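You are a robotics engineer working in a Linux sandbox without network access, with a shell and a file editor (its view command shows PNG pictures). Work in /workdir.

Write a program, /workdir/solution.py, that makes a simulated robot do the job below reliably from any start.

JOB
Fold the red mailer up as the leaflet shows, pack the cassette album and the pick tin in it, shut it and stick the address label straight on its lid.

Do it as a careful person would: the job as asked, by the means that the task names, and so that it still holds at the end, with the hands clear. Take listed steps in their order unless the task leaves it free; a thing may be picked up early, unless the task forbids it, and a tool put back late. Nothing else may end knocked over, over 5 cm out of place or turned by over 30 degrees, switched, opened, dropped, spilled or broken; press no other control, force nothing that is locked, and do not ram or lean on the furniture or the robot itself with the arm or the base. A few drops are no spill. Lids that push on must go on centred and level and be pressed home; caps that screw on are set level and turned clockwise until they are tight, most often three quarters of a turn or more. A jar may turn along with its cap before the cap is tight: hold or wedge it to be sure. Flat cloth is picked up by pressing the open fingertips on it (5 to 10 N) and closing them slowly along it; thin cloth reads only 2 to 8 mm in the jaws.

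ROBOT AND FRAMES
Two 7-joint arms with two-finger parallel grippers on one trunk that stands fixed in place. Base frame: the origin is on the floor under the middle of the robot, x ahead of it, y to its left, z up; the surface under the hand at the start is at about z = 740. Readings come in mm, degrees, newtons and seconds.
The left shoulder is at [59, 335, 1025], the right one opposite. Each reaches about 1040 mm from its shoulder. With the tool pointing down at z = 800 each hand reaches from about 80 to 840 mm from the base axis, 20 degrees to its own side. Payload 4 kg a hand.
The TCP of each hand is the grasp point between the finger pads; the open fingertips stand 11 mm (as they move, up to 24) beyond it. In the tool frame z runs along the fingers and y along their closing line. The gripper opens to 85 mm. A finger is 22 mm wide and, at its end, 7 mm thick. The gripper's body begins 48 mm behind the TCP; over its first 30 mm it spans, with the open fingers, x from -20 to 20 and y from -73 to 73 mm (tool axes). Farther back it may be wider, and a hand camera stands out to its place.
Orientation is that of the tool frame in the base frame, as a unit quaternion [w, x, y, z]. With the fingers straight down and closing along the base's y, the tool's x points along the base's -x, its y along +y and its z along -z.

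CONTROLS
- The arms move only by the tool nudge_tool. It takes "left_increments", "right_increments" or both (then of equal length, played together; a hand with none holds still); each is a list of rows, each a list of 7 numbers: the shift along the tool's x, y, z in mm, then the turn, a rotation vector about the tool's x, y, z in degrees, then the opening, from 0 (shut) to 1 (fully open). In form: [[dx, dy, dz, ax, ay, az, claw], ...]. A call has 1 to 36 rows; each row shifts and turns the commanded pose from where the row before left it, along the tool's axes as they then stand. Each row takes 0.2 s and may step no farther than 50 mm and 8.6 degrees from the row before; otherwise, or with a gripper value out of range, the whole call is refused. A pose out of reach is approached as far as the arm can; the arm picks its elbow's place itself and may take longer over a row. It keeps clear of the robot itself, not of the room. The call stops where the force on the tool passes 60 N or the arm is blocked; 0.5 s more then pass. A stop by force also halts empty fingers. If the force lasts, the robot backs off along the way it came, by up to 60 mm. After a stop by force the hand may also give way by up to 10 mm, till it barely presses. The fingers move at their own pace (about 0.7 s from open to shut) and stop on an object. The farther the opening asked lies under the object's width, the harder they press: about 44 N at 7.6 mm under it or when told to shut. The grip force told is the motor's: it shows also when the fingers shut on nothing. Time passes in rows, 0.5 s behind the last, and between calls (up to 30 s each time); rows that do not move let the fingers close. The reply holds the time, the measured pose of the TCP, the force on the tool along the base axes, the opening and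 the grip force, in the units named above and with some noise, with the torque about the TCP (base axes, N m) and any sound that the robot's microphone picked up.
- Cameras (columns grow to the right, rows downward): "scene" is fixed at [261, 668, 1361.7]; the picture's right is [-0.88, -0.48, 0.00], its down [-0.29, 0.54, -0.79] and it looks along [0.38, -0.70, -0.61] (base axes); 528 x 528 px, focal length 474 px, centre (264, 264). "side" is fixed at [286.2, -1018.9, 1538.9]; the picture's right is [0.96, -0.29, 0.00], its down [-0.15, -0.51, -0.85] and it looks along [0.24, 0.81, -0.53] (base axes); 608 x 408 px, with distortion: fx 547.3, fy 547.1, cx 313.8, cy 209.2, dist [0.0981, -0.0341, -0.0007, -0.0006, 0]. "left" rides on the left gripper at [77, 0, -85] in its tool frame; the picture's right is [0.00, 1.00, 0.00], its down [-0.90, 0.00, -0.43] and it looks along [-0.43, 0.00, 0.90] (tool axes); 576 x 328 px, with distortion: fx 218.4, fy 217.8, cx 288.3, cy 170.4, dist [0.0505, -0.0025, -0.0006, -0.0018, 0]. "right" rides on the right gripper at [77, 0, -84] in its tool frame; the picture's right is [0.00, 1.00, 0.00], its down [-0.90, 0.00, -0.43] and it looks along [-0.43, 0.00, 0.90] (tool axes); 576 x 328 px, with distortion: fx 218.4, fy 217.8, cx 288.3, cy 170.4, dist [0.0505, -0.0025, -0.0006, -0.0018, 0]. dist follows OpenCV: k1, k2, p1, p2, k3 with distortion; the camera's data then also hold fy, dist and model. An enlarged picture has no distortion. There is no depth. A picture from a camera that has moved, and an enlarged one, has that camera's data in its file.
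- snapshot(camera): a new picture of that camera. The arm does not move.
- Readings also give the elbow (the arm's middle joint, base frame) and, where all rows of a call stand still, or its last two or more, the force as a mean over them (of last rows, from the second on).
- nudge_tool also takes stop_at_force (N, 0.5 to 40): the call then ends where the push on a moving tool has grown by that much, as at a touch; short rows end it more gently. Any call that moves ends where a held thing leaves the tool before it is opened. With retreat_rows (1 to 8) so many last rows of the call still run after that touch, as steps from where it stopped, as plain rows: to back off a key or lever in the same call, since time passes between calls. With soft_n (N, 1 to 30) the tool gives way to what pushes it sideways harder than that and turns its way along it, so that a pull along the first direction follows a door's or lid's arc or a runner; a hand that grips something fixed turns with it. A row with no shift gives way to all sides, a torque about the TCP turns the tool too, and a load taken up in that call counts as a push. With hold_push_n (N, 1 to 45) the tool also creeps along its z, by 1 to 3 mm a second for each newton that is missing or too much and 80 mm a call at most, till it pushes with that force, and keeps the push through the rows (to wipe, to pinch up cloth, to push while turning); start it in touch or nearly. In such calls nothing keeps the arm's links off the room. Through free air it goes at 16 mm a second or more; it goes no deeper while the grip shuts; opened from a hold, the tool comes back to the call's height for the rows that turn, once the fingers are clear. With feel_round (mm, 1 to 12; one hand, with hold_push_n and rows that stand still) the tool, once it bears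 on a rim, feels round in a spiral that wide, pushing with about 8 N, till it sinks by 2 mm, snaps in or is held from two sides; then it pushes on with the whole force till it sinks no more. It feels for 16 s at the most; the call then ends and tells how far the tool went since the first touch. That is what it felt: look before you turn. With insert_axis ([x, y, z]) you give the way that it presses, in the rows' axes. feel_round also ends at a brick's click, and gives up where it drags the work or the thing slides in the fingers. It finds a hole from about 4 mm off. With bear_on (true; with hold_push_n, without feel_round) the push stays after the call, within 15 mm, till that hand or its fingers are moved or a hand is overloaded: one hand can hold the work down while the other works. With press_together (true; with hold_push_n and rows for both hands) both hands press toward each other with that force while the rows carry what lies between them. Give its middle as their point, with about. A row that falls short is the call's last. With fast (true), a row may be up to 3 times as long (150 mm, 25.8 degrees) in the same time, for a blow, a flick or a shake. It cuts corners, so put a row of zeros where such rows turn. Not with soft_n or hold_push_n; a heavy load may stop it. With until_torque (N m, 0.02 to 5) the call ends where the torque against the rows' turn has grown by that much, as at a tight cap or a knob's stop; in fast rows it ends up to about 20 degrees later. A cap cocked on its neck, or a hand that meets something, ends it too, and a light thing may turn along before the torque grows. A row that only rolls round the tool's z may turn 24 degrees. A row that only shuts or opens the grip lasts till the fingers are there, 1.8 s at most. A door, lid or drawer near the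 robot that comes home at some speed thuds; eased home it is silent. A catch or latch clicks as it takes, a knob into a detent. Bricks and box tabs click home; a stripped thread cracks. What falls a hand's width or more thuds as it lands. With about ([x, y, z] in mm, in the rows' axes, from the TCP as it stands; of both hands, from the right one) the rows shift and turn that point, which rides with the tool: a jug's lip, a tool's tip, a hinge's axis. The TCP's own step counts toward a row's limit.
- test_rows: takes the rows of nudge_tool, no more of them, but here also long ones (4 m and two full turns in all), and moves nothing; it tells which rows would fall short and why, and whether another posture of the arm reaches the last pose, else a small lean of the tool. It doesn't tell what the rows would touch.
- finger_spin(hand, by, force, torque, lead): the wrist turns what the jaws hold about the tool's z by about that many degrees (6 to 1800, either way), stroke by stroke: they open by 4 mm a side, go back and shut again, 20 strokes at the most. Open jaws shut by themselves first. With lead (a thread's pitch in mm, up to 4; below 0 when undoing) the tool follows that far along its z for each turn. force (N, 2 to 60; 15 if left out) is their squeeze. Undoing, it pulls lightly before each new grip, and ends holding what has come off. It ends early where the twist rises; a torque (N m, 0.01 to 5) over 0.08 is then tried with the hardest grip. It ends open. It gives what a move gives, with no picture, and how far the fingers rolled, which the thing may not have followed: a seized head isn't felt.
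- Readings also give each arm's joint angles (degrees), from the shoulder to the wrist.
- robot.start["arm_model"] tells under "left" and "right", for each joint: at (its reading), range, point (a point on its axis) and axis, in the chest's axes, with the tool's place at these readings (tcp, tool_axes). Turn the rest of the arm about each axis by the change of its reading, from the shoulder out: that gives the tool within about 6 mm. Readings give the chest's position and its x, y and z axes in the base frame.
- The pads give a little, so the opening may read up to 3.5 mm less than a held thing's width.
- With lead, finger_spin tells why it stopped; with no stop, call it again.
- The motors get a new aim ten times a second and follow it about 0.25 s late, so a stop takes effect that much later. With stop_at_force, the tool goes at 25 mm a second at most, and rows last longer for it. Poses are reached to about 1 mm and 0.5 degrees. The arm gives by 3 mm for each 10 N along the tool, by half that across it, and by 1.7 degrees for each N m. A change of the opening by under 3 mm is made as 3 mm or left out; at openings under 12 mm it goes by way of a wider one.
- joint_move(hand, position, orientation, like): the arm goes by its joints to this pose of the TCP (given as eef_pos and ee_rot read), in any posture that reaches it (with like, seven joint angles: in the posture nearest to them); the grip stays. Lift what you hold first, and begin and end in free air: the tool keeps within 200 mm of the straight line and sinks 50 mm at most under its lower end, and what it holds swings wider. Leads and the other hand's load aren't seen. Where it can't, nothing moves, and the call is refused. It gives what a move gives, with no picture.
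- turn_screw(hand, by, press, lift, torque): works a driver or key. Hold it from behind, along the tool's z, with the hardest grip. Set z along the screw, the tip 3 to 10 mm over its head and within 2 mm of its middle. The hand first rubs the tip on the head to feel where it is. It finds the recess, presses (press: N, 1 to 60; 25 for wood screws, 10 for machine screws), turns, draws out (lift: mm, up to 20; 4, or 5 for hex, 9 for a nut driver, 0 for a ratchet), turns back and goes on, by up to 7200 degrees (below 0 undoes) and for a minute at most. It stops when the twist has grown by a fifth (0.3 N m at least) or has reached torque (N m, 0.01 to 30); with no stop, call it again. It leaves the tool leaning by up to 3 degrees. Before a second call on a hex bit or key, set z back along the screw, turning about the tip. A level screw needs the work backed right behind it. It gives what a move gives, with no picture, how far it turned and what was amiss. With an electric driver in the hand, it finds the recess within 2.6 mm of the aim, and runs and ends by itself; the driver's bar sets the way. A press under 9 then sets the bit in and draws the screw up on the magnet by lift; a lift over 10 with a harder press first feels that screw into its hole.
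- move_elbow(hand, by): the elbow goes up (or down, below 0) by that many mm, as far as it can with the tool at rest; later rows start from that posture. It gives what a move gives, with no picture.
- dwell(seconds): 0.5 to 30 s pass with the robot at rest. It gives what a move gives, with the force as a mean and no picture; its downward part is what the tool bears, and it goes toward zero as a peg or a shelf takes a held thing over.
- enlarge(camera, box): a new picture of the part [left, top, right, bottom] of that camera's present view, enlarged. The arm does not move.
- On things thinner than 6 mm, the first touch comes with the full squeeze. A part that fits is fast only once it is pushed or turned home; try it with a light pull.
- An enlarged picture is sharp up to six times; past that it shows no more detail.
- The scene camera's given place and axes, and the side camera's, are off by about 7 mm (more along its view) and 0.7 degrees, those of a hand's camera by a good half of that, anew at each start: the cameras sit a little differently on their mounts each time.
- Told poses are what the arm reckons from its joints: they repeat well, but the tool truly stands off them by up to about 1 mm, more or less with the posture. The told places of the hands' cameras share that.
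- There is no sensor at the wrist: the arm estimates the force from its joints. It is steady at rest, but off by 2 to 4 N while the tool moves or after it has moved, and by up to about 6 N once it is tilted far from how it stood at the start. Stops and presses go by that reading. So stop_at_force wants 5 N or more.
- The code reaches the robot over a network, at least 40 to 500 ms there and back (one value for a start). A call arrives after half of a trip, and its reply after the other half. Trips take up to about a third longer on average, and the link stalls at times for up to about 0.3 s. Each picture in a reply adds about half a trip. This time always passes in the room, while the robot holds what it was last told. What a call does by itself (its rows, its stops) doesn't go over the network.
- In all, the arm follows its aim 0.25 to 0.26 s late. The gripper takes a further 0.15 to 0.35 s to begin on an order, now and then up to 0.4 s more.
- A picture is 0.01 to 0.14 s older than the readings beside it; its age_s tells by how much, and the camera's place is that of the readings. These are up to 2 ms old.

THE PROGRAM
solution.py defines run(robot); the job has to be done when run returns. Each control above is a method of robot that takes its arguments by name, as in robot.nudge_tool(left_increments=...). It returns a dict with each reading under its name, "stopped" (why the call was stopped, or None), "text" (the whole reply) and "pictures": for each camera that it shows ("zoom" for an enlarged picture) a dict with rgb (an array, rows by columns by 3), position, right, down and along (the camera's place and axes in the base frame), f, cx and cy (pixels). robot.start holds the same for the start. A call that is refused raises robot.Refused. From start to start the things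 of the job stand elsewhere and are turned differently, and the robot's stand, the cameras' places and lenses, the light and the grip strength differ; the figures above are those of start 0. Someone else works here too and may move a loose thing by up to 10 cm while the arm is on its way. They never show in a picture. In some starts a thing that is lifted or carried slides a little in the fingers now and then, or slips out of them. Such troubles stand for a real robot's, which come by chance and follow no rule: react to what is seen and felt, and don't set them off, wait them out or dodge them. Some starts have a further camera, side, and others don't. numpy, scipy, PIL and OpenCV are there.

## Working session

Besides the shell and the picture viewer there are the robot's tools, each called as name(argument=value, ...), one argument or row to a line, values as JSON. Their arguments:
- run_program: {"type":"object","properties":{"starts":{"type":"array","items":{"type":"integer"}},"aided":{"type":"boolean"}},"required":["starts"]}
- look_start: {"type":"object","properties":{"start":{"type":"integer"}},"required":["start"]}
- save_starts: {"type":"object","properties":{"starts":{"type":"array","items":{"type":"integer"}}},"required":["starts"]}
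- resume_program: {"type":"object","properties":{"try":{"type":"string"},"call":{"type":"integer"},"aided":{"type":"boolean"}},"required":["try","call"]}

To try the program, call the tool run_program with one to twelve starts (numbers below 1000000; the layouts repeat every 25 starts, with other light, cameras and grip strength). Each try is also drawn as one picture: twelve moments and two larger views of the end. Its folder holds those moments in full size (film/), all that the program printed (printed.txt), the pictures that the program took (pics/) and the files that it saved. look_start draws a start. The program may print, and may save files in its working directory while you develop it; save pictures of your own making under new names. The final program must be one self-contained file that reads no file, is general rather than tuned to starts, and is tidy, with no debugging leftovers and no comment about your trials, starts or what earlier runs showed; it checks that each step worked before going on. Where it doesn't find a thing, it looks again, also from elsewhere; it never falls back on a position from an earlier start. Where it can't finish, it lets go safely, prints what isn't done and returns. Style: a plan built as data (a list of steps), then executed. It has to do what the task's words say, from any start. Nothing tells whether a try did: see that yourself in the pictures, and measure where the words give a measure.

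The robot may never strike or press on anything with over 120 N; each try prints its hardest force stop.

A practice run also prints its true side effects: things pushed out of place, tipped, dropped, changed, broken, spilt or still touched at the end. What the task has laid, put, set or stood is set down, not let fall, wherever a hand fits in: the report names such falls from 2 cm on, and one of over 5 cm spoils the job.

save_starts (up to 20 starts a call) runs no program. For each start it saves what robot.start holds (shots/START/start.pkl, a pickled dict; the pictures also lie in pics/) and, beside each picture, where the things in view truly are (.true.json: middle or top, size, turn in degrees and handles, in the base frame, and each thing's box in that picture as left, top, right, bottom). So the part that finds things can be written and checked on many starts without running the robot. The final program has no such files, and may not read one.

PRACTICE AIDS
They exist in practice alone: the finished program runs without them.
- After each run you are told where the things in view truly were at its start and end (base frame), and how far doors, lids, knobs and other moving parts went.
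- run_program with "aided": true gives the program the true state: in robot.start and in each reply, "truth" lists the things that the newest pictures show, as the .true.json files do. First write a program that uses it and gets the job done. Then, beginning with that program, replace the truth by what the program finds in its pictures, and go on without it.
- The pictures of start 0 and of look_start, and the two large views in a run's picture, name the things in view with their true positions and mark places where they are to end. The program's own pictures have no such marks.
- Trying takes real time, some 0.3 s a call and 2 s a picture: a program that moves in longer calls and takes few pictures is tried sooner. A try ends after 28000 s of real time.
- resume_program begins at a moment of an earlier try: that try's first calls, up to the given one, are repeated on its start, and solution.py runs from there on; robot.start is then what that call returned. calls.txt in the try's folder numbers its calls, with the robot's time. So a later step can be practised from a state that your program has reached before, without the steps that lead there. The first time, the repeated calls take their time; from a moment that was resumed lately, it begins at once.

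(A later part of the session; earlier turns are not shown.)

```bash
cd /workdir; cat src/d_fold.py
```

```text
from c_job import *


# ---------------------------------------------------------------------------------------------
# Folding.  Paths are given in the mailer's frame.  A crease springs back by about two fifths,
# so it is bent well past where it is to stay and held there for a while.
# ---------------------------------------------------------------------------------------------

OVERHANG = 11.0
ROCK = 38.0


def on_panel(name, u, v, angles):
    """A point of the blank's underside, and the way to push there to fold it on."""
    frame = fold(angles)[name]
    return frame((u, v, 0)), frame.axes[:, 2]


def pushing(axes, name, u, v, angles):
    return touching(axes, *on_panel(name, u, v, angles))


def on_floor(axes, u, v):
    return touching(axes, vec(u, v, 3), -Z)


def work_spot(job):
    """A place at the table's edge where the blank and the hands have room."""
    swept = [sweep(path).reshape(-1, 4) for path in (fork_path(-OVERHANG), clamp_path(), *map(ears_path, SIDE),
                                                     *(sum(side_path(hand, -OVERHANG), []) for hand in SIDE))]
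    blank = mailer_points({'x': 0, 'y': 0, 'yaw': 0}) - TABLE * Z
    balls = np.vstack(swept + [np.column_stack([blank, np.full(len(blank), 2)])])
    room = Room(job.obstacles())
    spots = [vec(job.edge_at(y) + OVERHANG, y, 0) for y in range(-130, 131, 10)]
    return max(spots, key=lambda spot: min(30, room.clearance(balls + [*spot[:2], TABLE, 0])) - abs(spot[1]) / 15)


def drag_route(job, goal):
    """Places (x, y, yaw) by which the flat blank gets to a goal without pushing anything."""
    start = vec(job.mailer['x'], job.mailer['y'], job.mailer['yaw'])
    room = Room(job.obstacles())
    blank = mailer_points({'x': 0, 'y': 0, 'yaw': 0})[::2] - TABLE * Z

    def route(share):
        via = start + (goal - start) * share
        return [a + (b - a) * t for a, b in ((start, via), (via, goal)) for t in np.linspace(0.125, 1, 8)]

    def crowding(spots):
        return sum(max(0, 20 - room.tree.query(on_table(*spot)(blank))[0].min()) ** 2 for spot in spots)

    return min((route(vec(a, b, c)) for a in (0.5, 1, 0.2) for b in (0.5, 0, 1) for c in (0.5, 0, 1)), key=crowding)


def drag_blank(job):
    """Slides the blank, under two fingers, till its front wall hangs over the table's edge."""
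    goal = work_spot(job)
    fingers = {hand: on_floor(lean(hand, 32), 10, SIDE[hand] * 50) for hand in SIDE}
    for _ in range(4):
        job.measure(SIDE)
        before = job.mailer
        if np.all(np.abs(goal - [before['x'], before['y'], before['yaw']]) < [4.5, 6, 1.5]):
            return
        for hand, pose in fingers.items():
            job.reach(hand, [pose.backed(110).opened(85), pose])
        if not track(MAILER, before, [job.see(hand) for hand in SIDE], {'x': 2, 'y': 2, 'yaw': 1}).good:
            continue
        job.move({hand: [pose.backed(60), pose.moved(0, 0, 12), pose.moved(0, 0, 12)] for hand, pose in fingers.items()}, mm=15)
        job.move({hand: [pose.moved(0, 0, -8)] for hand, pose in fingers.items()}, mm=4)
        route = [on_table(*spot) for spot in drag_route(job, goal)]
        job.move({hand: [frame * pose.moved(0, 0, -8) for frame in route] for hand, pose in fingers.items()}, Frame(), mm=5, deg=1.5)
        job.mailer = {**before, **dict(zip(('x', 'y', 'yaw'), goal))}
        job.move({hand: [pose.moved(0, 0, 12)] for hand, pose in fingers.items()}, mm=5)
        job.move({hand: [pose.backed(100)] for hand, pose in fingers.items()})
    raise Failed("the blank does not come to the table's edge")


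def raise_front_wall(job):
    """One hand pins the floor; the other hooks under the front wall and bends it far over."""
    axes = lean('right', 0, 25)
    pin = on_floor(lean('left', 35), 15, 20)

    def wall(angle):
        if angle < 65:
            return Pose(on_panel('front', -104, -18, {'front': angle})[0] + axes @ vec(11, 0, 18), axes)
        return pushing(axes, 'front', -89, -18, {'front': angle})

    under = [Pose(vec(-125, -18, z), axes) for z in (90, -22)]
    bend = [wall(angle) for angle in range(0, 161, 10)]
    job.reach('left', [pin.backed(80), pin])
    job.reach('right', under + bend)
    job.go('left', [pin.moved(0, 0, 12)])
    job.go('left', [pin.moved(0, 0, -14)], mm=4)
    job.go('right', under[1:])
    job.go('right', bend, mm=8)
    job.rig.wait(25)
    job.go('right', [wall(angle) for angle in range(130, 49, -20)] + [Pose(vec(-110, -40, 90), axes)])
    job.go('left', [pin.moved(0, 2, 12)], mm=6)
    job.go('left', [pin.backed(100)])
    job.mailer.update({'front': 87, 'left front ear': -16, 'right front ear': -16, 'x': job.mailer['x'] + 4})
    job.measure(SIDE, {'front': 15, 'left front ear': 8, 'right front ear': 8})
    if job.mailer['front'] < 70:
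        raise Failed('the front wall does not stay up')


def rocked(edge_u, angle):
    """The mailer tipped over the table's edge."""
    return hinge(vec(edge_u + 4, 0, 0), -Y, angle)


def fork(edge_u, rock, back, gap, out=0.0):
    """The left hand's fingers either side of the lid's left wing."""
    angles = {'back': back, 'lid': -8 * min(1, back / 45), 'left wing': np.interp(back, [45, 140], [15, -8])}
    return rocked(edge_u, rock) * fold(angles)['left wing'] * Pose(vec(170, 92 + out, 1.5), aim(-Y, X), gap)


def fork_path(edge_u):
    lowered = [fork(edge_u, ROCK * (1 - t), 50 * t, 6) for t in np.linspace(0, 1, 9)]
    return ([fork(edge_u, ROCK, 0, 60, 60).moved(0, 0, 40), fork(edge_u, ROCK, 0, 60, 60), fork(edge_u, ROCK, 0, 60)]
            + lowered + [fork(edge_u, 0, back, 6) for back in range(55, 111, 5)])


def clamp_path():
    """The left hand comes astride the back wall's left end, shuts on it and bears down.

    It holds the wall a little short of upright, so that the inner wall can pass the lid's wing.
    """
    pose = Pose(vec(54, 72, 13), lean('left', 62, 0, 90))
    path = ([pose.moved(6, 100, 60).opened(60), pose.moved(6, 85, 6).opened(60), pose.moved(6, 0, 6).opened(60)]
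            + [pose.moved(gap / 7 - 3, 0, 3).opened(gap) for gap in (45, 35, 25, 15, 8, 0, 0, 0)] + [pose.moved(-4, 0, -8)])
    return [fold({'back': -6})['back'] * pose for pose in path]


def raise_back_wall(job):
    """The right hand tips the lid off the table and pins the floor; the left hand leads the lid up."""
    edge = job.edge_u()

    def pressing(rock, u, forward, height=0.0):
        axes = lean('right', 0, forward)
        return Pose(rocked(edge, rock)((u, 0, 3)) - 11 * axes[:, 0] + height * Z, axes)

    tipping = [pressing(rock, -45, rock + 3) for rock in np.linspace(0, ROCK, 6)]
    lowering = [pressing(ROCK * (1 - t), 2, ROCK - 8 * t) for t in np.linspace(0, 1, 9)]
    lead = fork_path(edge)
    job.reach('left', lead)
    job.reach('right', [tipping[0].moved(0, 0, 80)] + tipping + lowering)
    job.go('right', [tipping[0].moved(0, 0, 5)], mm=20)
    job.go('right', tipping, mm=3, deg=3)
    job.go('left', lead[1:3], mm=15)
    job.go('left', [lead[2].opened(gap) for gap in (45, 30, 15, 8, 2, 2, 2)])
    if job.rig.gap('left') < 2.4:
        raise Failed("the lid's wing is not in the fingers")
    job.go('right', [tipping[-1].backed(15), lowering[0].moved(0, 0, 12), lowering[0].moved(0, 0, 1)], mm=10)
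    job.move({'left': lead[3:12], 'right': lowering + [lowering[-1].moved(0, 0, -12)]}, mm=4, deg=4)
    job.go('left', lead[12:] + [lead[-1].opened(1)] * 4, mm=15, deg=5)
    job.rig.wait(25)
    job.go('left', [fork(edge, 0, back, 6) for back in range(105, 59, -5)], mm=15, deg=5)
    job.go('left', [fork(edge, 0, 60, gap) for gap in (15, 30, 45)] + [fork(edge, 0, 60, 45, 80)], mm=15)
    job.mailer.update({'back': 60, 'left wing': 4, 'x': job.mailer['x'] - 2})
    job.measure(['left'], {'front': 4, 'back': 10, 'lid': 5, 'left wing': 6})
    if job.mailer['back'] < 50:
        raise Failed('the back wall does not stay up')


def clamp_back_wall(job):
    """The left hand takes over from the right one, and holds the back wall upright too."""
    path = clamp_path()
    job.reach('left', path)
    job.go('left', path[1:3], mm=15)
    job.go('left', path[3:], mm=4)
    if not 2 < job.rig.gap('left') < 6:
        raise Failed('the back wall is not in the fingers')
    pin = job.rig.told['right']
    job.go('right', [pin.moved(0, 0, 16)], Frame(), mm=5)
    job.go('right', [pin.moved(-10, 0, 80), pin.moved(-50, -40, 130)], Frame())
    job.mailer.update({'back': 85, 'lid': 0})
    job.measure(['right'], {'front': 4, 'back': 3, 'lid': 4})


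def ear(hand, end, wall, angle):
    axes, u = (lean(hand, 50, 10), 70) if end == 'back' else (lean(hand, 44), -70)
    return pushing(axes, f'{hand} {end} ear', u, SIDE[hand] * 117, {end: wall, f'{hand} {end} ear': angle})


def ears_path(hand):
    return [ear(hand, end, 87, angle) for end in ('front', 'back') for angle in (-30, 30, 90)]


def fold_ears(job, hand):
    """Bends both ears of one side far in, one after the other."""
    s, axes = SIDE[hand], lean(hand, 46)
    ways_in = {'front': [(-110, 135, 80), (-110, 120, 30)], 'back': [(-30, 165, 30), (95, 165, 30)]}
    job.reach(hand, [Pose(vec(-110, s * 135, 80), axes)] + ears_path(hand))
    for end, way in ways_in.items():
        wall = np.clip(job.mailer[end] - 3 * (end == 'front'), 75, 90)
        job.go(hand, [Pose(vec(u, s * v, z), axes) for u, v, z in way])
        job.go(hand, [ear(hand, end, wall, angle) for angle in np.linspace(job.mailer[f'{hand} {end} ear'] - 25, 162, 17)], mm=10)
        job.rig.wait(10)
        job.go(hand, [ear(hand, end, wall, angle) for angle in range(130, 49, -20)])
        job.mailer[f'{hand} {end} ear'] = 92
    job.go(hand, [Pose(vec(20, s * 170, 80), axes)])
    job.measure([hand], {'front': 4, f'{hand} front ear': 12, f'{hand} back ear': 12})


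def square_front_wall(job):
    """Pushes the front wall quite upright, so that its ear lies low."""
    axes = lean('right', 0, 25)
    path = [Pose(vec(-100, -40, 90), axes)] + [pushing(axes, 'front', -89, -30, {'front': a}) for a in (55, 70, 80, 90, 94)]
    job.reach('right', path)
    job.go('right', path[1:2])
    job.go('right', path[2:], mm=5)
    job.go('right', path[1::-1])
    job.mailer['front'] = 90


def rolling(hand, outer, rolled, out, gap=None, u=-10.0, turn=0.0, at=34.0):
    """The inner finger on the inner wall, which is rolled over so far; without a gap, the other backs the outer wall."""
    s = SIDE[hand]
    axes = rot(Z, s * turn) @ lean(hand, out)
    inward = -s * axes[:, 1]
    angles = {f'{hand} outer': outer, f'{hand} ridge': 0.52 * rolled, f'{hand} inner': 0.48 * rolled}
    if outer + rolled < 90 - out:
        finger = on_panel(f'{hand} inner', u, s * 196, angles)[0] + 20 * axes[:, 2] - 13 * inward
    else:
        point, normal = on_panel(f'{hand} inner', u, s * (146 + at), angles)
        outline = np.array([[0, 0, 0], [0, -s * 7, 0], [0, -s * 13, -6.5]]) @ axes.T
        finger = point - normal * max(outline @ normal)
    if gap is None:
        point, normal = on_panel(f'{hand} outer', u, s * 120, angles)
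        gap = (finger - point) @ normal / (inward @ normal)
    return Pose(finger - inward * gap / 2, axes, gap)


def astride(hand, gap, z, outer=90.0):
    """Fingers either side of a side wall, the outer one at its outer face."""
    return Pose(vec(-10, SIDE[hand] * (outer - max(gap, 9.5) / 2), z), lean(hand), gap)


def side_path(hand, edge_u):
    """The way under the side panel's tip, its lifting, and the rolling of the inner wall."""
    lift = []
    for angle in range(0, 66, 5):
        early = 1 - np.clip((angle - 15) / 40, 0, 1)
        lift.append(rolling(hand, angle, 0.92 * angle, 38, 40, -10 + (edge_u - 6) * early, 15 * early, 30))
    way_in = [lift[0].moved(-10, SIDE[hand] * 45, 110), lift[0].moved(-10, SIDE[hand] * 45, -5), lift[0].moved(0, 0, -5)]
    roll = [rolling(hand, *stage) for stage in ((72, 70, 38, 44), (80, 80, 38, 44), (87, 90, 38, 44), (88, 105, 32),
                                                (88, 120, 24), (88, 135, 16), (89, 150, 9))]
    return way_in, lift, roll


def fold_side(job, hand):
    """Lifts the outer wall, rolls the inner wall over the ears and presses its tabs home."""
    way_in, lift, roll = side_path(hand, job.edge_u())
    down = [astride(hand, 30, 20), astride(hand, 33, 12), astride(hand, 33, 6)]
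    job.reach(hand, way_in + lift + roll + down)
    job.go(hand, way_in[1:])
    job.go(hand, lift, mm=8)
    job.go(hand, roll, mm=5, deg=3)
    job.go(hand, down, mm=3, deg=3)
    job.rig.heard = ''
    job.go(hand, [astride(hand, gap, 6) for gap in (28, 24, 20, 16, 12, 7, 3, 0, 0, 0)])
    ridge = Pose(vec(-10, SIDE[hand] * 82, 54), lean(hand))
    job.go(hand, [astride(hand, 14, 6), astride(hand, 20, 6), astride(hand, 24, 6, 93), astride(hand, 24, 70, 93)]
           + [ridge.moved(0, 0, 16)] * 3)
    job.go(hand, [ridge.moved(0, 0, -14)], mm=3)
    job.go(hand, [ridge.moved(0, 0, 4)], mm=6)
    job.go(hand, [ridge.moved(0, 0, 50)])
    job.mailer.update({f'{hand} {panel}': 90 for panel in ('front ear', 'back ear', 'outer', 'ridge', 'inner')})
    if 'click' not in job.rig.heard:
        raise Failed(f'the {hand} tabs did not click')
    job.measure([hand], {'front': 3, 'back': 3, 'lid': 4})


def hold_wall(job, hand):
    """Pinches a finished side wall and bears down on it."""
    above = Pose(vec(-10, SIDE[hand] * 85.2, 85), lean(hand), 30)
    wall = above.moved(0, 0, -60)
    job.reach(hand, [above, wall])
    job.go(hand, [wall], mm=15)
    job.go(hand, [wall.opened(gap) for gap in (20, 14, 8, 0, 0, 0)] + [wall.opened(0).moved(0, 0, -4)])
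    if not 6 < job.rig.gap(hand) < 13:
        raise Failed(f'the {hand} wall is not in the fingers')


def change_hands(job):
    """The right hand takes over the holding from the left one."""
    hold_wall(job, 'right')
    clamp = job.rig.told['left'].moved(0, 0, 5)
    job.go('left', [clamp.opened(gap) for gap in (0, 10, 20, 30, 30)], Frame())
    loose = Pose(vec(54, 72, 21), lean('left', 62, 0, 90), 30)
    job.go('left', [loose, loose.moved(0, 85, 0), loose.moved(0, 110, 72)], mm=15)
    job.measure(['left'], {'front': 4, 'back': 8, 'lid': 4})
```

```bash
cd /workdir; cat src/e_pack.py src/f_shut.py
```

```text
from d_fold import *


# ---------------------------------------------------------------------------------------------
# Packing
# ---------------------------------------------------------------------------------------------

ACROSS = lean('left', 0, 0, 90)
Item = namedtuple('Item', 'shape width floor')
ITEMS = {'cassette': Item(CASSETTE_LYING, 69, 3), 'tin': Item(TIN, 53, 20)}
LID_BACK = {'back': 84, 'lid': -31}


def tilted_cassette(angle, gap, lift=0.0):
    """Fingers on the faces of the standing cassette, which leans on its near edge by an angle."""
    return Frame(vec(-8.5, 0, lift), rot(Y, -angle)) * Pose(vec(8.5, 0, 47), ACROSS, gap)


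def laying_path():
    """Leans the cassette far over, then lowers its top on the lower finger and draws that out."""
    def lower_finger(x, z, angle):
        axes = rot(Y, -angle) @ ACROSS
        return Pose(vec(x, 0, z) + 11 * rot(Y, -angle) @ X, axes, 22)

    return [tilted_cassette(62, 8, 8), tilted_cassette(62, 8), tilted_cassette(62, 22), lower_finger(-63.5, 24, 62),
            lower_finger(-70.5, 10, 45), lower_finger(-88.5, 10, 45), lower_finger(-108, 100, 45)]


def over_item(width, tilt=0.0):
    """Fingers at the sides of a flat thing, with their tips just clear of what it lies on."""
    return Frame(vec(-width / 2, 0, 0), rot(Y, -tilt)) * Pose(vec(width / 2, 0, 3), ACROSS, width)


def least_tilt(job, paths):
    """Of paths that lean more and more, the first that the left arm reaches with ease."""
    def ease(path):
        postures = job.rig.arms['left'].postures(path[0])
        return min(8, max(job.rig.ease('left', path, postures))) if len(postures) else -99

    return max(paths, key=lambda tilt: ease(paths[tilt]))


def packing_spot(job):
    """A place well on the table where the opened box is out of the hands' way."""
    grips = [place(state) * (tilted_cassette(15, 75) if shape is CASSETTE_STANDING else over_item(85))
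             for name, (shape, state) in job.things.items() if name in ITEMS]
    hands = np.vstack([sweep([pose.moved(0, 0, 100), pose]).reshape(-1, 4) for pose in grips])
    things = Room(job.obstacles())

    def merit(state):
        points = mailer_points(state)
        return min(35, things.tree.query(points)[0].min(), Room([points]).clearance(hands)) - abs(state['y'] + 10) / 12

    return max(({**job.mailer, **LID_BACK, 'x': job.edge_at(y) + 80, 'y': y, 'yaw': 0} for y in range(-140, 101, 10)), key=merit)


def move_inward(job):
    """The right hand, which has the wall, slides the box away from the table's edge."""
    spot, held = packing_spot(job), job.rig.told['right']
    wall = Pose(job.box.local(held.tip), job.box.axes.T @ held.axes)
    job.go('right', [wall.moved(0, 0, 7)], mm=3)
    job.mailer.update({key: spot[key] for key in ('x', 'y', 'yaw')})
    job.go('right', [wall.moved(0, 0, 7), wall], mm=8, deg=2)
    job.measure(['left'], {'back': 3, 'lid': 4})
    if job.edge_u() > -62:
        raise Failed("the box still hangs over the table's edge")


def lean_lid_back(job):
    """Bends the lid back, so that a hand has room over the box."""
    def pushed(angle):
        frame = fold({'back': 85, 'lid': angle})['lid']
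        return touching(lean('left', 25, 25), frame((175, 35, 3)), -frame.axes[:, 2])

    start = max(20, job.mailer['lid'] + 20)
    path = [pushed(start).moved(-20, 50, 30)] + [pushed(angle) for angle in np.arange(start, -61, -10)]
    job.reach('left', path)
    job.go('left', path[1:], mm=10)
    job.rig.wait(4)
    job.go('left', [pushed(-40), pushed(-20), pushed(0), pushed(0).moved(-40, 60, 60)])
    wall = job.rig.told['right'].moved(0, 0, 4)
    job.go('right', [wall.opened(gap) for gap in (0, 10, 20, 30, 30)] + [wall.opened(30).moved(0, 0, 80)], Frame())
    job.mailer.update(LID_BACK)
    job.measure(SIDE, {'back': 3, 'lid': 10})
    job.park('right')
    if job.mailer['lid'] > -18:
        raise Failed('the lid does not stay back')


def laying_spot(job):
    """Free table near the cassette where it can be laid down and taken again from above."""
    state = job.things['cassette'][1]
    room = Room(job.obstacles(['cassette']) + [mailer_points(job.mailer)])
    lying = Frame(-43 * X)
    points = block(lying, 69, 109, 69)
    balls = np.vstack([sweep(laying_path()).reshape(-1, 4), hand_balls(lying * over_item(69).jaws(85)),
                       np.column_stack([points, np.zeros(len(points))])])

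    def merit(spot):
        frame = on_table(*spot)
        return (min(30, room.clearance(np.column_stack([frame(balls[:, :3]), balls[:, 3]])))
                - np.hypot(spot[0] - state['x'], spot[1] - state['y']) / 25 - abs(spot[2]) / 10)

    near = int(job.edge_at(250)) + 130
    return on_table(*max(((x, y, yaw) for x in range(760, near, -25) for y in range(80, 440, 25) for yaw in (-20, 0, 20)), key=merit))


def holds(job, width):
    return abs(job.rig.gap('left') - width + 1) < 4


def lay_cassette(job):
    """The cassette stands on its edge, and is too tall for the box that way."""
    for _ in range(5):
        shape, state = job.find('cassette')
        if shape is CASSETTE_LYING:
            return
        here, there, path = place(state), laying_spot(job), laying_path()
        tilt = least_tilt(job, {tilt: [here * tilted_cassette(tilt, 75, lift) for lift in (70, 0)] for tilt in (0, 12, 24)})
        grip = tilted_cassette(tilt, 50 + tilt)
        job.reach('left', [here * grip.moved(0, 0, 70), here * grip] + [there * pose for pose in path], Frame())
        if job.feel('left', [here * grip], mm=10):
            job.go('left', [job.rig.told['left'].moved(0, 0, 70)], Frame())
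            continue
        job.go('left', [tilted_cassette(tilt, gap) for gap in (*range(40 + tilt, 15, -8), 8, 8, 8)], here)
        between = np.linspace(here.origin, there.origin, 12)
        lift = 8 if np.linalg.norm(between - place(job.things['tin'][1]).origin, axis=1).min() > 125 else 30
        if holds(job, 17) and job.carry('left', [here * tilted_cassette(tilt, 8, lift), there * tilted_cassette(tilt, 8, lift),
                                                 there * path[0]], mm=25, deg=5) and holds(job, 17):
            job.feel('left', [there * path[1]], mm=3)
            job.grip('left', 22)
            job.go('left', path[3:6], there, mm=3, deg=3)
            job.go('left', path[6:], there)
            job.things['cassette'] = CASSETTE_LYING, dict(zip(('x', 'y', 'yaw'), (*there(-43 * X)[:2], there.yaw)))
        else:
            job.grip('left', 70)
            job.go('left', [job.rig.told['left'].moved(0, 0, 90)], Frame())
    raise Failed('the cassette does not lie down')


def is_packed(job, name):
    """Looks into the box from above."""
    item = ITEMS[name]
    views = [job.look('left', job.box((0, v, 20)), 270, job.box.axes @ lean('left', 12 + v / 2, 0, 90)) for v in (-10, 20)]
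    expected = {**{key: job.mailer[key] for key in ('x', 'y', 'yaw')}, 'z': item.floor}
    fit = track(item.shape, expected, views, {'x': 8, 'y': 15, 'yaw': 8, 'z': 5})
    return fit.match > 0.5 and fit.count > 30 and fit.state['z'] < item.floor + 8


def take(job, name):
    """Takes a flat thing across its width.  Returns the hand's pose on it, or None."""
    item = ITEMS[name]
    shape, state = job.find(name)
    if shape is not item.shape:
        return None
    tilt = least_tilt(job, {tilt: [place(state) * over_item(item.width, tilt).moved(0, 0, z) for z in (80, 0)] for tilt in (0, 6, 12)})
    grip = over_item(item.width, tilt)
    above = grip.jaws(85).moved(0, 0, 55)
    job.reach('left', [place(state) * above, place(state) * grip, job.box * over_item(item.width).moved(0, 0, 65)], Frame())
    fit = track(shape, state, [job.see('left')], {'x': 2, 'y': 2, 'yaw': 2})
    if not fit.good or job.feel('left', [place(fit.state) * grip.jaws(85)], mm=10):
        job.go('left', [place(state) * above], Frame())
        return None
    job.go('left', [grip.jaws(item.width + more) for more in (6, 0, -4, -8, -8, -8)], place(fit.state))
    return job.rig.told['left']


def pack(job, name):
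    """Carries a thing low to the box, over its left wall, and sets it down inside."""
    item = ITEMS[name]
    for _ in range(5):
        job.measure(['left'], {'back': 2, 'lid': 5})
        held = take(job, name)
        if held is None:
            if name == 'cassette':
                lay_cassette(job)
            continue
        grip = over_item(item.width).jaws(item.width - 8)
        beside, over, inside = (job.box * grip.moved(*shift) for shift in ((-15, 165, 28), (0, 0, 64), (0, 0, item.floor)))
        way = [held.moved(0, 0, 28), beside, beside.moved(0, 0, 36), over, over.moved(0, 0, -20)]
        if holds(job, item.width) and job.carry('left', way, mm=25) and holds(job, item.width):
            job.feel('left', [inside], mm=5)
            job.grip('left', item.width + 5)
        else:
            job.grip('left', item.width + 5)
        job.go('left', [job.rig.told['left'].at_height(TABLE + 75)], Frame(), mm=12)
        job.go('left', [job.rig.told['left'].moved(-10, 0, 60)], Frame())
        if is_packed(job, name):
            del job.things[name]
            return
    raise Failed(f'the {name} is not in the box')
from e_pack import *


# ---------------------------------------------------------------------------------------------
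# Shutting.  The lid's angle is 0 when it stands upright and 90 when it is shut.
# ---------------------------------------------------------------------------------------------

def lid_frame(angle):
    """Origin on the lid's crease, z along the lid, x out of its top."""
    return Frame((58.5, 0, 52.5), rot(Y, -angle))


def lid_angle(job):
    return job.mailer['back'] + job.mailer['lid'] - 90


def lid_grip(hand, angle, gap, out=0.0):
    return lid_frame(angle) * Pose(vec(0, SIDE[hand] * 32, 96), lean(hand, 68, 0, 90), gap).backed(out)


def wing_push(hand, angle):
    axes = rot(Z, SIDE[hand] * 20) @ lean(hand, 68, 0, 90)
    return pushing(axes, f'{hand} wing', 158, SIDE[hand] * 107, {'back': 90, f'{hand} wing': angle}).moved(4.5, 0, 0)


def wing_pinch(angle, v, gap, off=-1.5):
    """The left hand's fingers either side of the lid and its folded wing."""
    return lid_frame(angle) * Pose(vec(off, v, 66 + (v - 52) * 0.27), lean('left', 75, 0, 90), gap)


def flap_guide(angle, bend):
    """The right hand's fingers on the outside of the tuck flap."""
    axes = lean('right', 20, np.interp(angle, [0, 65], [0, 28]))
    flap = lid_frame(angle) * Frame(104 * Z, rot(Y, -bend))
    push = -flap.axes[:, 0]
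    corner = -11 * axes[:, 0] * np.interp(angle + bend, [60, 100], [-1, 1])
    return touching(axes, flap((1.5, 0, 28)) - corner + push * (corner @ push), push)


def lid_press(angle):
    frame = lid_frame(angle)
    return touching(lean('right', 20), frame((1.5, -10, 85)), -frame.axes[:, 0])


def hold_lid(job):
    """The right hand takes the lid by its upper corner and stands it upright."""
    job.measure(SIDE, {'back': 3, 'lid': 6})
    back = lid_angle(job)
    path = [lid_grip('right', back, 70, 130), lid_grip('right', back, 70)]
    path += [lid_grip('right', back * share, gap) for share, gap in ((0.9, 50), (0.66, 30), (0.36, 16), (0, 8))]
    job.reach('right', path + [wing_push('right', angle) for angle in (-30, 60, 155)])
    job.go('right', path[1:2], mm=15)
    job.go('right', path[2:] + [lid_grip('right', 0, 0)] * 4, mm=6, deg=4)
    if not 1.5 < job.rig.gap('right') < 6:
        raise Failed('the lid is not in the fingers')
    job.mailer['lid'] = 90 - job.mailer['back']
    job.measure(['left'], {'back': 3, 'lid': 4})


def bend_wing(job, hand, far, seconds, then=()):
    path = [wing_push(hand, -30).moved(0, SIDE[hand] * 90, 70)] + [wing_push(hand, a) for a in np.linspace(-30, far, 16)]
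    job.reach(hand, path + list(then))
    job.go(hand, path[1:], mm=10)
    job.rig.wait(seconds)
    job.go(hand, [wing_push(hand, angle) for angle in range(130, 49, -20)] + [Pose(vec(25, SIDE[hand] * 125, 115), path[0].axes)])
    job.mailer[f'{hand} wing'] = 0.58 * far


def fold_left_wing(job):
    """Bends the wing in and pinches it flat on the lid; from here on the left hand has the lid."""
    bend_wing(job, 'left', 130, 0.5, [wing_pinch(0, 110, 34), wing_pinch(0, 52, 0), wing_pinch(72, 52, 0), wing_pinch(72, 100, 12)])
    job.go('left', [wing_pinch(0, v, 34, -12) for v in (110, 110, 110, 80, 54)], mm=8)
    job.go('left', [wing_pinch(0, 52, gap, 5 - gap / 2) for gap in (28, 22, 16, 8)] + [wing_pinch(0, 52, 0)] * 3, mm=5)
    if not 4.5 < job.rig.gap('left') < 14:
        raise Failed('the left wing is not in the fingers')
    job.go('right', [lid_grip('right', 0, gap) for gap in (10, 20, 30)] + [lid_grip('right', 0, 30, 120)], mm=15)
    job.mailer['left wing'] = 170


def fold_right_wing(job):
    bend_wing(job, 'right', 155, 5)
    job.measure(['right'], {'back': 3, 'lid': 4, 'right wing': 12})


def shut_lid(job):
    """Both hands swing the lid down, the right one keeping the flap bent in till it is behind the front wall."""
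    bend = [flap_guide(0, angle) for angle in np.linspace(-30, 118, 16)]
    way_in = [Pose(vec(*tip), lean('right', 20)) for tip in ((20, -170, 190), (110, -120, 220))]
    job.reach('right', way_in + bend + [flap_guide(72, 118)])
    job.go('right', way_in[1:] + bend[:1])
    job.go('right', bend[1:], mm=8)
    for angles, mm in ((range(4, 61, 4), 8), ((64, 68, 72), 4)):
        job.move({'left': [wing_pinch(angle, 52, 0) for angle in angles], 'right': [flap_guide(angle, 118) for angle in angles]}, mm=mm)
    last = flap_guide(72, 118)
    job.go('right', [last.moved(-10, 0, 4), last.moved(-22, 0, 10), Pose(vec(-80, -30, 110), last.axes)], mm=4)
    job.go('right', [Pose(vec(-40, -10, 125), lean('right', 20)), lid_press(60)])
    job.go('right', [lid_press(73)], mm=4)
    job.go('left', [wing_pinch(72, 52, 12, -3)] * 3)
    job.go('left', [wing_pinch(72, v, 12, -3) for v in (66, 80, 100)], mm=5)
    job.go('right', [lid_press(angle) for angle in (80, 88, 91)], mm=3)
    job.go('left', [wing_pinch(60, 200, 12)])
    job.rig.wait(25)
    job.go('right', [lid_press(80)], mm=3)
    job.go('right', [lid_press(60), Pose(vec(0, -100, 150), lean('right', 20))], mm=15)
    job.mailer.update({'back': 86, 'lid': 94, 'flap': 95, 'left wing': 95, 'right wing': 95})
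    job.measure(SIDE, {'back': 3, 'lid': 8})
    if lid_angle(job) < 86:
        raise Failed('the lid does not stay shut')
```

```bash
cd /workdir; cat src/g_label.py src/z_plan.py tools/devtail.py tools/build.py tools/fv.py tools/clear.py
```

```text
from f_shut import *


# ---------------------------------------------------------------------------------------------
# The label.  Its frame has y along its long side; the edge at -x hangs over the feeder.
# ---------------------------------------------------------------------------------------------

LID_MIDDLE = vec(4, 0, 54)
PEEL = ((0, 4, 18), (2, 10, 28), (6, 20, 35), (13, 35, 35), (22, 52, 35), (33, 70, 35), (45, 95, 35), (45, 115, 30))


def label_grip(heading, gap):
    """Level fingers, one over the other, on the near right corner of the label."""
    return Pose(vec(-10 - 11 * np.sin(np.radians(heading)), -32, 0), rot(Z, heading) @ aim(X, -Y), gap)


def pitched(pose, angle):
    """The fingers pointing down by an angle."""
    return pose._replace(axes=rot(-pose.axes[:, 0], angle) @ pose.axes)


def peeling_path(heading):
    grip = label_grip(heading, 30).moved(0, 0, -1)
    way_in = [pitched(pose, 8) for pose in (grip.backed(50).moved(0, 0, 120), grip.backed(50).moved(0, 0, 8), grip)]
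    return way_in + [Frame(grip.tip + [0, y, z], rot(X, 8 - tilt)) * pitched(Pose(vec(0, 0, 0), grip.axes), 8) for y, z, tilt in PEEL]


def peel_label(job):
    """Takes the label by its overhanging corner and peels it off along its length."""
    for _ in range(4):
        state = job.find('label')[1]
        frame = LABEL.frames(state)[0]

        def ease(heading):
            path = [frame * pose for pose in peeling_path(heading)]
            postures = job.rig.arms['right'].postures(path[0])
            return min(10, max(job.rig.ease('right', path, postures))) if len(postures) else -99

        heading = max((75, 60, 45, 30, 15), key=ease)
        path = peeling_path(heading)
        job.reach('right', path, frame)
        job.go('right', path[1:2], frame, mm=20)
        job.go('right', path[2:3], frame, mm=8)
        job.go('right', [path[2].opened(gap) for gap in (20, 12, 6, 0, 0, 0)], frame)
        job.go('right', path[3:], frame, mm=4, deg=4)
        job.heading = heading
        return
    raise Failed('the label does not come off the feeder')


def stick_label(job):
    """Lays the label's far end on the lid and dabs it down, then the rest."""
    grip = label_grip(job.heading, 0)

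    def lowered(slope, height, tilt=None, gap=0.0, back=0.0):
        end = Frame(LID_MIDDLE + [0, 45, height], rot(X, -slope))
        tip = end(grip.backed(back).tip - [0, 45, 0])
        return Pose(tip, rot(X, -(slope if tilt is None else tilt)) @ grip.axes, gap)

    def dab(v, lean_out=12):
        on = touching(lean('left', lean_out), LID_MIDDLE + [0, v, 0], -Z)
        job.go('left', [on.moved(0, 0, 8)], mm=15)
        job.go('left', [on.moved(0, 0, -5)], mm=3)
        job.go('left', [on.moved(0, 0, 8)], mm=5)

    job.measure(['left'], {'back': 2, 'lid': 3})
    job.reach('right', [lowered(15, 70), lowered(8.5, 0, 24)])
    job.go('right', [lowered(15, 25)], mm=8)
    job.see('left')
    job.reach('left', [Pose(LID_MIDDLE + [0, 60, 70], lean('left', 12))])
    job.go('right', [lowered(15, 6), lowered(12, -1, 20)], mm=3)
    dab(36)
    job.go('right', [lowered(9.5, 0, 24)], mm=3)
    dab(14)
    job.go('right', [lowered(10.5, 0, 24, 12)] * 4)
    job.go('right', [lowered(10.5, 0, 24, 12, back) for back in (8, 16, 30)], mm=3)
    job.go('right', [lowered(10.5, 40, 24, 12, 100)])
    for v in (-4, -20, -37):
        dab(v, 0)
    job.go('left', [Pose(LID_MIDDLE + [0, 0, 100], lean('left'))])
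    job.park('right')
    job.measure(['left'], {'back': 2, 'lid': 3})


def withdraw(job):
    for hand in SIDE:
        job.park(hand)
from g_label import *


# ---------------------------------------------------------------------------------------------
# The plan
# ---------------------------------------------------------------------------------------------

Step = namedtuple('Step', 'name action arguments tries', defaults=[(), 1])

PLAN = [
    Step('find the things', survey, tries=3),
    Step("bring the blank to the table's edge", drag_blank),
    Step('raise the front wall', raise_front_wall),
    Step('raise the back wall', raise_back_wall),
    Step('hold the back wall', clamp_back_wall),
    Step('fold the right ears in', fold_ears, ('right',)),
    Step('square the front wall', square_front_wall),
    Step('fold and lock the right wall', fold_side, ('right',)),
    Step('hold the right wall', change_hands),
    Step('fold the left ears in', fold_ears, ('left',)),
    Step('fold and lock the left wall', fold_side, ('left',)),
    Step('move the box in from the edge', move_inward),
    Step('lean the lid back', lean_lid_back),
    Step('lay the cassette flat', lay_cassette),
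    Step('pack the cassette', pack, ('cassette',)),
    Step('pack the tin', pack, ('tin',)),
    Step('hold the lid upright', hold_lid),
    Step("fold the lid's left wing in", fold_left_wing),
    Step("fold the lid's right wing in", fold_right_wing),
    Step('tuck the flap in and shut the lid', shut_lid),
    Step('peel the label off', peel_label),
    Step('stick the label on the lid', stick_label),
    Step('take the hands away', withdraw),
]


def carry_out(job, step):
    for tries_left in reversed(range(step.tries)):
        try:
            return step.action(job, *step.arguments)
        except Failed:
            if not tries_left:
                raise


def run(robot):
    job = Job(robot)
    for index, step in enumerate(PLAN):
        try:
            carry_out(job, step)
        except (Failed, robot.Refused) as reason:
            print(f'Stopped: {reason}.  Not done:', '; '.join(step.name for step in PLAN[index:]))
            return
# ---- development only ----
import pickle,os,sys,time,json,traceback,glob
np.set_printoptions(precision=1,suppress=True,linewidth=200)
class Spy:
    def __init__(s,robot): s.robot=robot;s.start=robot.start;s.Refused=robot.Refused;s.n=0;s.T={};s.fresh=[];s.t=0;s.take(robot.start)
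    def take(s,r):
        s.fresh=[t['name'] for t in r.get('truth') or []];s.T.update({t['name']:t for t in r.get('truth') or []});s.t=r.get('time_s',s.t)
    def __getattr__(s,k):
        def call(**kw):
            r=getattr(s.robot,k)(**kw);s.n+=1;s.take(r);return r
        return call
NAMES={'front':'front wall','back':'back wall','lid':'lid','flap':'tuck flap'}
for _h in SIDE: NAMES.update({f'{_h} {a}':f'{_h} {b}' for a,b in(('front ear','front ear'),('back ear','back ear'),('wing','lid wing'),('outer','outer wall'),('ridge','wall top'),('inner','inner wall'))})
def short(k): return {'front':'FW','back':'BW','lid':'L','flap':'TF'}[k] if ' ' not in k else ''.join(w[0] for w in k.split()).upper()
def true_mailer(spy):
    m=spy.T.get('red mailer')
    if not m: return {}
    return dict(x=m['centre'][0],y=m['centre'][1],yaw=m['yaw']+90,**{k:spy.T['red mailer '+v]['now'] for k,v in NAMES.items() if 'red mailer '+v in spy.T})
def truth_line(spy):
    t=true_mailer(spy)
    if not t: return ''
    m=spy.T['red mailer']
    return f"T({t['x']:.0f},{t['y']:.0f},{t['yaw']:.0f}"+(f" z{m['centre'][2]-741:.0f} t{m['tilt']}" if m['tilt']>1 else '')+') '+' '.join(f'{short(k)}={v:.0f}' for k,v in t.items() if k in NAMES and abs(v)>2.5 and 'red mailer '+NAMES[k] in spy.fresh)
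TRUE={'cassette':'cassette album','tin':'pick tin','label':'address label'}
def thing_line(spy,name):
    t=spy.T.get(TRUE[name]);return f"{name}{'' if TRUE[name] in spy.fresh else '(old)'}{[round(v) for v in t['centre']]} y{wrap(t['yaw']+90,180):.0f} t{t['tilt']}" if t else ''
def run(robot):
    spy=Spy(robot);log=open('log.txt','w');shots=[];opts=dict(a.split('=') for a in ARGS)
    def say(*a): print(f'{spy.n} {spy.t:.0f}s',*a,file=log,flush=True)
    first=0
    if 'arm_model' in robot.start and not robot.start.get('time_s'): job=Job(spy)
    else:
        d=min((pickle.load(open(f,'rb')) for r in opts['from'].split(',') for f in glob.glob(f'/workdir/runs/{r}*/state*.pkl')),key=lambda d:abs(d['t']-robot.start.get('time_s',d['t']))+sum(np.abs(np.array(d['reply'][h+'_joint angles'])-robot.start[h+'_joint angles']).sum() for h in SIDE))
        spy.start=d['start'];job=Job(spy);first=d['index'];spy.n=d['n'];spy.T={**d['T'],**spy.T};job.rig.reply=robot.start;spy.t=d['t']
        job.rig.told={h:Pose(*p) for h,p in d['told'].items()}
        for k,(fix,table) in d['cams'].items(): job.cameras[k].fix,job.cameras[k].table=fix,table
        job.__dict__.update(d['rest']);job.mailer={**dict.fromkeys(PANELS,0.),**job.mailer};job.things={k:(THINGS[k].shapes[i],st) for k,(i,st) in d['things'].items()}
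        first=[s.name for s in PLAN].index(d['name']) if d['name'] in [s.name for s in PLAN] else first
    def save(index):
        if not spy.n: return
        spy.dwell(seconds=0.5)
        pickle.dump(dict(index=index,name=PLAN[index].name if index<len(PLAN) else '',n=spy.n,t=spy.t,T=spy.T,start={k:(v if k!='pictures' else dict.fromkeys(v)) for k,v in spy.start.items()},reply=job.rig.reply,told={h:tuple(p) for h,p in job.rig.told.items()},
            cams={k:(c.fix,c.table) for k,c in job.cameras.items()},things={k:(THINGS[k].shapes.index(s),st) for k,(s,st) in job.things.items()},
            rest={k:v for k,v in job.__dict__.items() if k not in('rig','cameras','things') and not callable(v)}),open(f'state{index:02d}.pkl','wb'))
    def wrapped(obj,name,after):
        f=getattr(obj,name)
        def g(*a,**k):
            r=f(*a,**k);after(r,a,k);return r
        setattr(obj,name,g)
    def where():
        fr=[f for f in traceback.extract_stack() if f.name not in('g','action','where','moved','move','go','run','carry_out','<listcomp>','fitted','<dictcomp>') and f.filename==traceback.extract_stack()[-1].filename]
        return '/'.join(f'{f.name}:{f.lineno}' for f in fr[:1]+fr[1:][-1:])
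    def moved(r,a,k):
        w=where();rig=job.rig;quiet=('reach' in w and not r and all(np.abs(rig.force(h)).max()<6 for h in a[0]))
        if quiet: return
        box=job.box if job.mailer else Frame()
        hs=' '.join(f"{h[0]}{box.local(rig.measured(h).tip).round().astype(int).tolist()} F{rig.force(h).round().astype(int).tolist()} e{np.linalg.norm(rig.measured(h).tcp-rig.told[h].tcp):.0f} g{rig.gap(h):.1f}".replace(', ',',') for h in a[0])
        heard=[l for l in rig.reply['text'].split('\n') if not l.startswith(('left','right','chest','time'))]
        say(w,hs,truth_line(spy),*[thing_line(spy,n) for n in TRUE if n in ' '.join(f.name+' '+(f.line or '') for f in traceback.extract_stack()[:-2])+current[0] and 'survey' not in w],r or '',heard or '')
    current=['']
    wrapped(job.rig,'move',moved)
    wrapped(job.rig,'swing',lambda r,a,k:say('swing',a[0],job.rig.joints(a[0])[0].round().astype(int).tolist(),job.rig.reply['stopped'] or ''))
    see=job.see
    def see2(camera):
        pic=spy.snapshot(camera=camera)['pictures'][camera];balls=np.vstack([job.rig.balls(h) for h in SIDE])
        v=View(job.cameras[camera],pic,balls);v.number=len(shots)
        shots.append(dict(cam=camera,n=spy.n,pic={**{k:x for k,x in pic.items() if k!='rgb'},'png':cv2.imencode('.png',np.ascontiguousarray(pic['rgb'][...,:3]))[1]},balls=balls,T=dict(spy.T),fresh=spy.fresh));return v
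    job.see=see2;fits=[]
    g=globals();track0=g['track']
    def fitted(shape,expected,views,doubts,*a,**k):
        t0=time.time();f=track0(shape,expected,views,doubts,*a,**k);name=[n for n,v in g.items() if v is shape][0]
        fits.append(dict(shape=name,expected=dict(expected),views=[v.number for v in views],doubts=doubts,state=dict(f.state),cams={k:(c.fix,c.table) for k,c in job.cameras.items()},where=where(),true=true_mailer(spy)))
        t=true_mailer(spy) if shape is MAILER else {}
        say(f'  FIT{len(fits)-1}',where().split('/')[0],name,' '.join(f"{k if k in('x','y','yaw','z') else short(k)}={f.state[k]:.1f}"+(f'({f.state[k]-t[k]:+.1f})' if k in t else '') for k in doubts),f'm={f.match:.2f} n={f.count}',*[thing_line(spy,n) for n in TRUE if n.upper() in name],f'{time.time()-t0:.1f}s');return f
    g['track']=fitted
    t0=time.time();result='all done'
    try:
        for index in range(first,min(len(PLAN),int(opts.get('to',99))+1)):
            step=PLAN[index];save(index);say(f'== {index} {step.name}');current[0]=step.name
            def action(*a,step=step):
                try: return step.action(*a)
                except Failed as e: say('FAILED',e,[f'{f.name}:{f.lineno}' for f in traceback.extract_tb(e.__traceback__)][1:]);raise
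            carry_out(job,step._replace(action=action))
        save(index+1)
    except (Failed,robot.Refused) as e:
        result=f'failed at {index} {step.name}: {e}'
        if 'let_go' in g and 'letgo' in opts: let_go(job)
    except Exception: result='CRASH '+traceback.format_exc()[-600:]
    say('END',result,truth_line(spy),*[thing_line(spy,n) for n in TRUE]);print(result,f'{spy.t:.0f}s',f'real {time.time()-t0:.0f}s')
    pickle.dump((shots,fits),open('shots.pkl','wb'))
"""build.py [dev [from-step [to-step]]]: joins src/ into solution.py"""
import sys,glob,re
parts=[open(f).read() for f in sorted(glob.glob('/workdir/src/[a-z]_*.py'))]
text=parts[0].rstrip()+'\n'+''.join('\n\n'+re.sub(r'^from \w+ import \*\n+','',p).rstrip()+'\n' for p in parts[1:])
if sys.argv[1:2]==['dev']:
    text+=f"\n\nARGS={sys.argv[2:]!r}\n"+open('/workdir/tools/devtail.py').read()
open('/workdir/solution.py','w').write(text)
"""fv.py run fit... : overlays of logged fits"""
import sys,glob;sys.path[:0]=['/workdir/src','/workdir/tools']
from vt import *
import z_plan
def load(run): return pickle.load(open(glob.glob(f'/workdir/runs/{run}*/shots.pkl')[0],'rb'))
def view(shot,cams):
    c=Camera(shot['cam'] in SIDE);c.fix,c.table=cams[shot['cam']]
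    return View(c,{**shot['pic'],'rgb':cv2.imdecode(shot['pic']['png'],1)},shot['balls'])
def raw(shot): return cv2.imdecode(shot['pic']['png'],1)
if __name__=='__main__':
    shots,fits=load(sys.argv[1]);ims=[]
    for a in sys.argv[2:]:
        if a[0]=='s': ims.append(raw(shots[int(a[1:])]));continue
        f=fits[int(a.rstrip('r'))]
        for i in f['views']: ims.append(raw(shots[i]) if a[-1]=='r' else overlay(getattr(z_plan,f['shape']),f['state'],view(shots[i],f['cams'])))
    sheet(ims,2 if len(ims)<=4 else 3)
import sys;sys.path[:0]=['/workdir/src','/workdir/tools']
from z_plan import *
def cloud(name,F):
    loop=dotted(PANELS[name][3],2);c=loop.mean(0)
    return F[name](np.vstack([c+(loop-c)*k for k in np.linspace(.1,1,14)])+[0,0,1.5])
def clear(pairs,skip=(),below=14):
    """pairs of (pose, angles)"""
    worst={}
    for i,(pose,ang) in enumerate(pairs):
        F=fold(ang);b=hand_balls(pose)
        for n in list(PANELS)+['table']:
            if n in skip: continue
            d=(b[:,2]-b[:,3]) if n=='table' else cKDTree(cloud(n,F)).query(b[:,:3])[0]-b[:,3]-1.5
            k=np.argmin(d)
            if d[k]<worst.get(n,(below,))[0]: worst[n]=(round(float(d[k]),1),i,np.round(Frame(pose.tip,pose.axes).local(b[k,:3])).astype(int).tolist())
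    return worst
```

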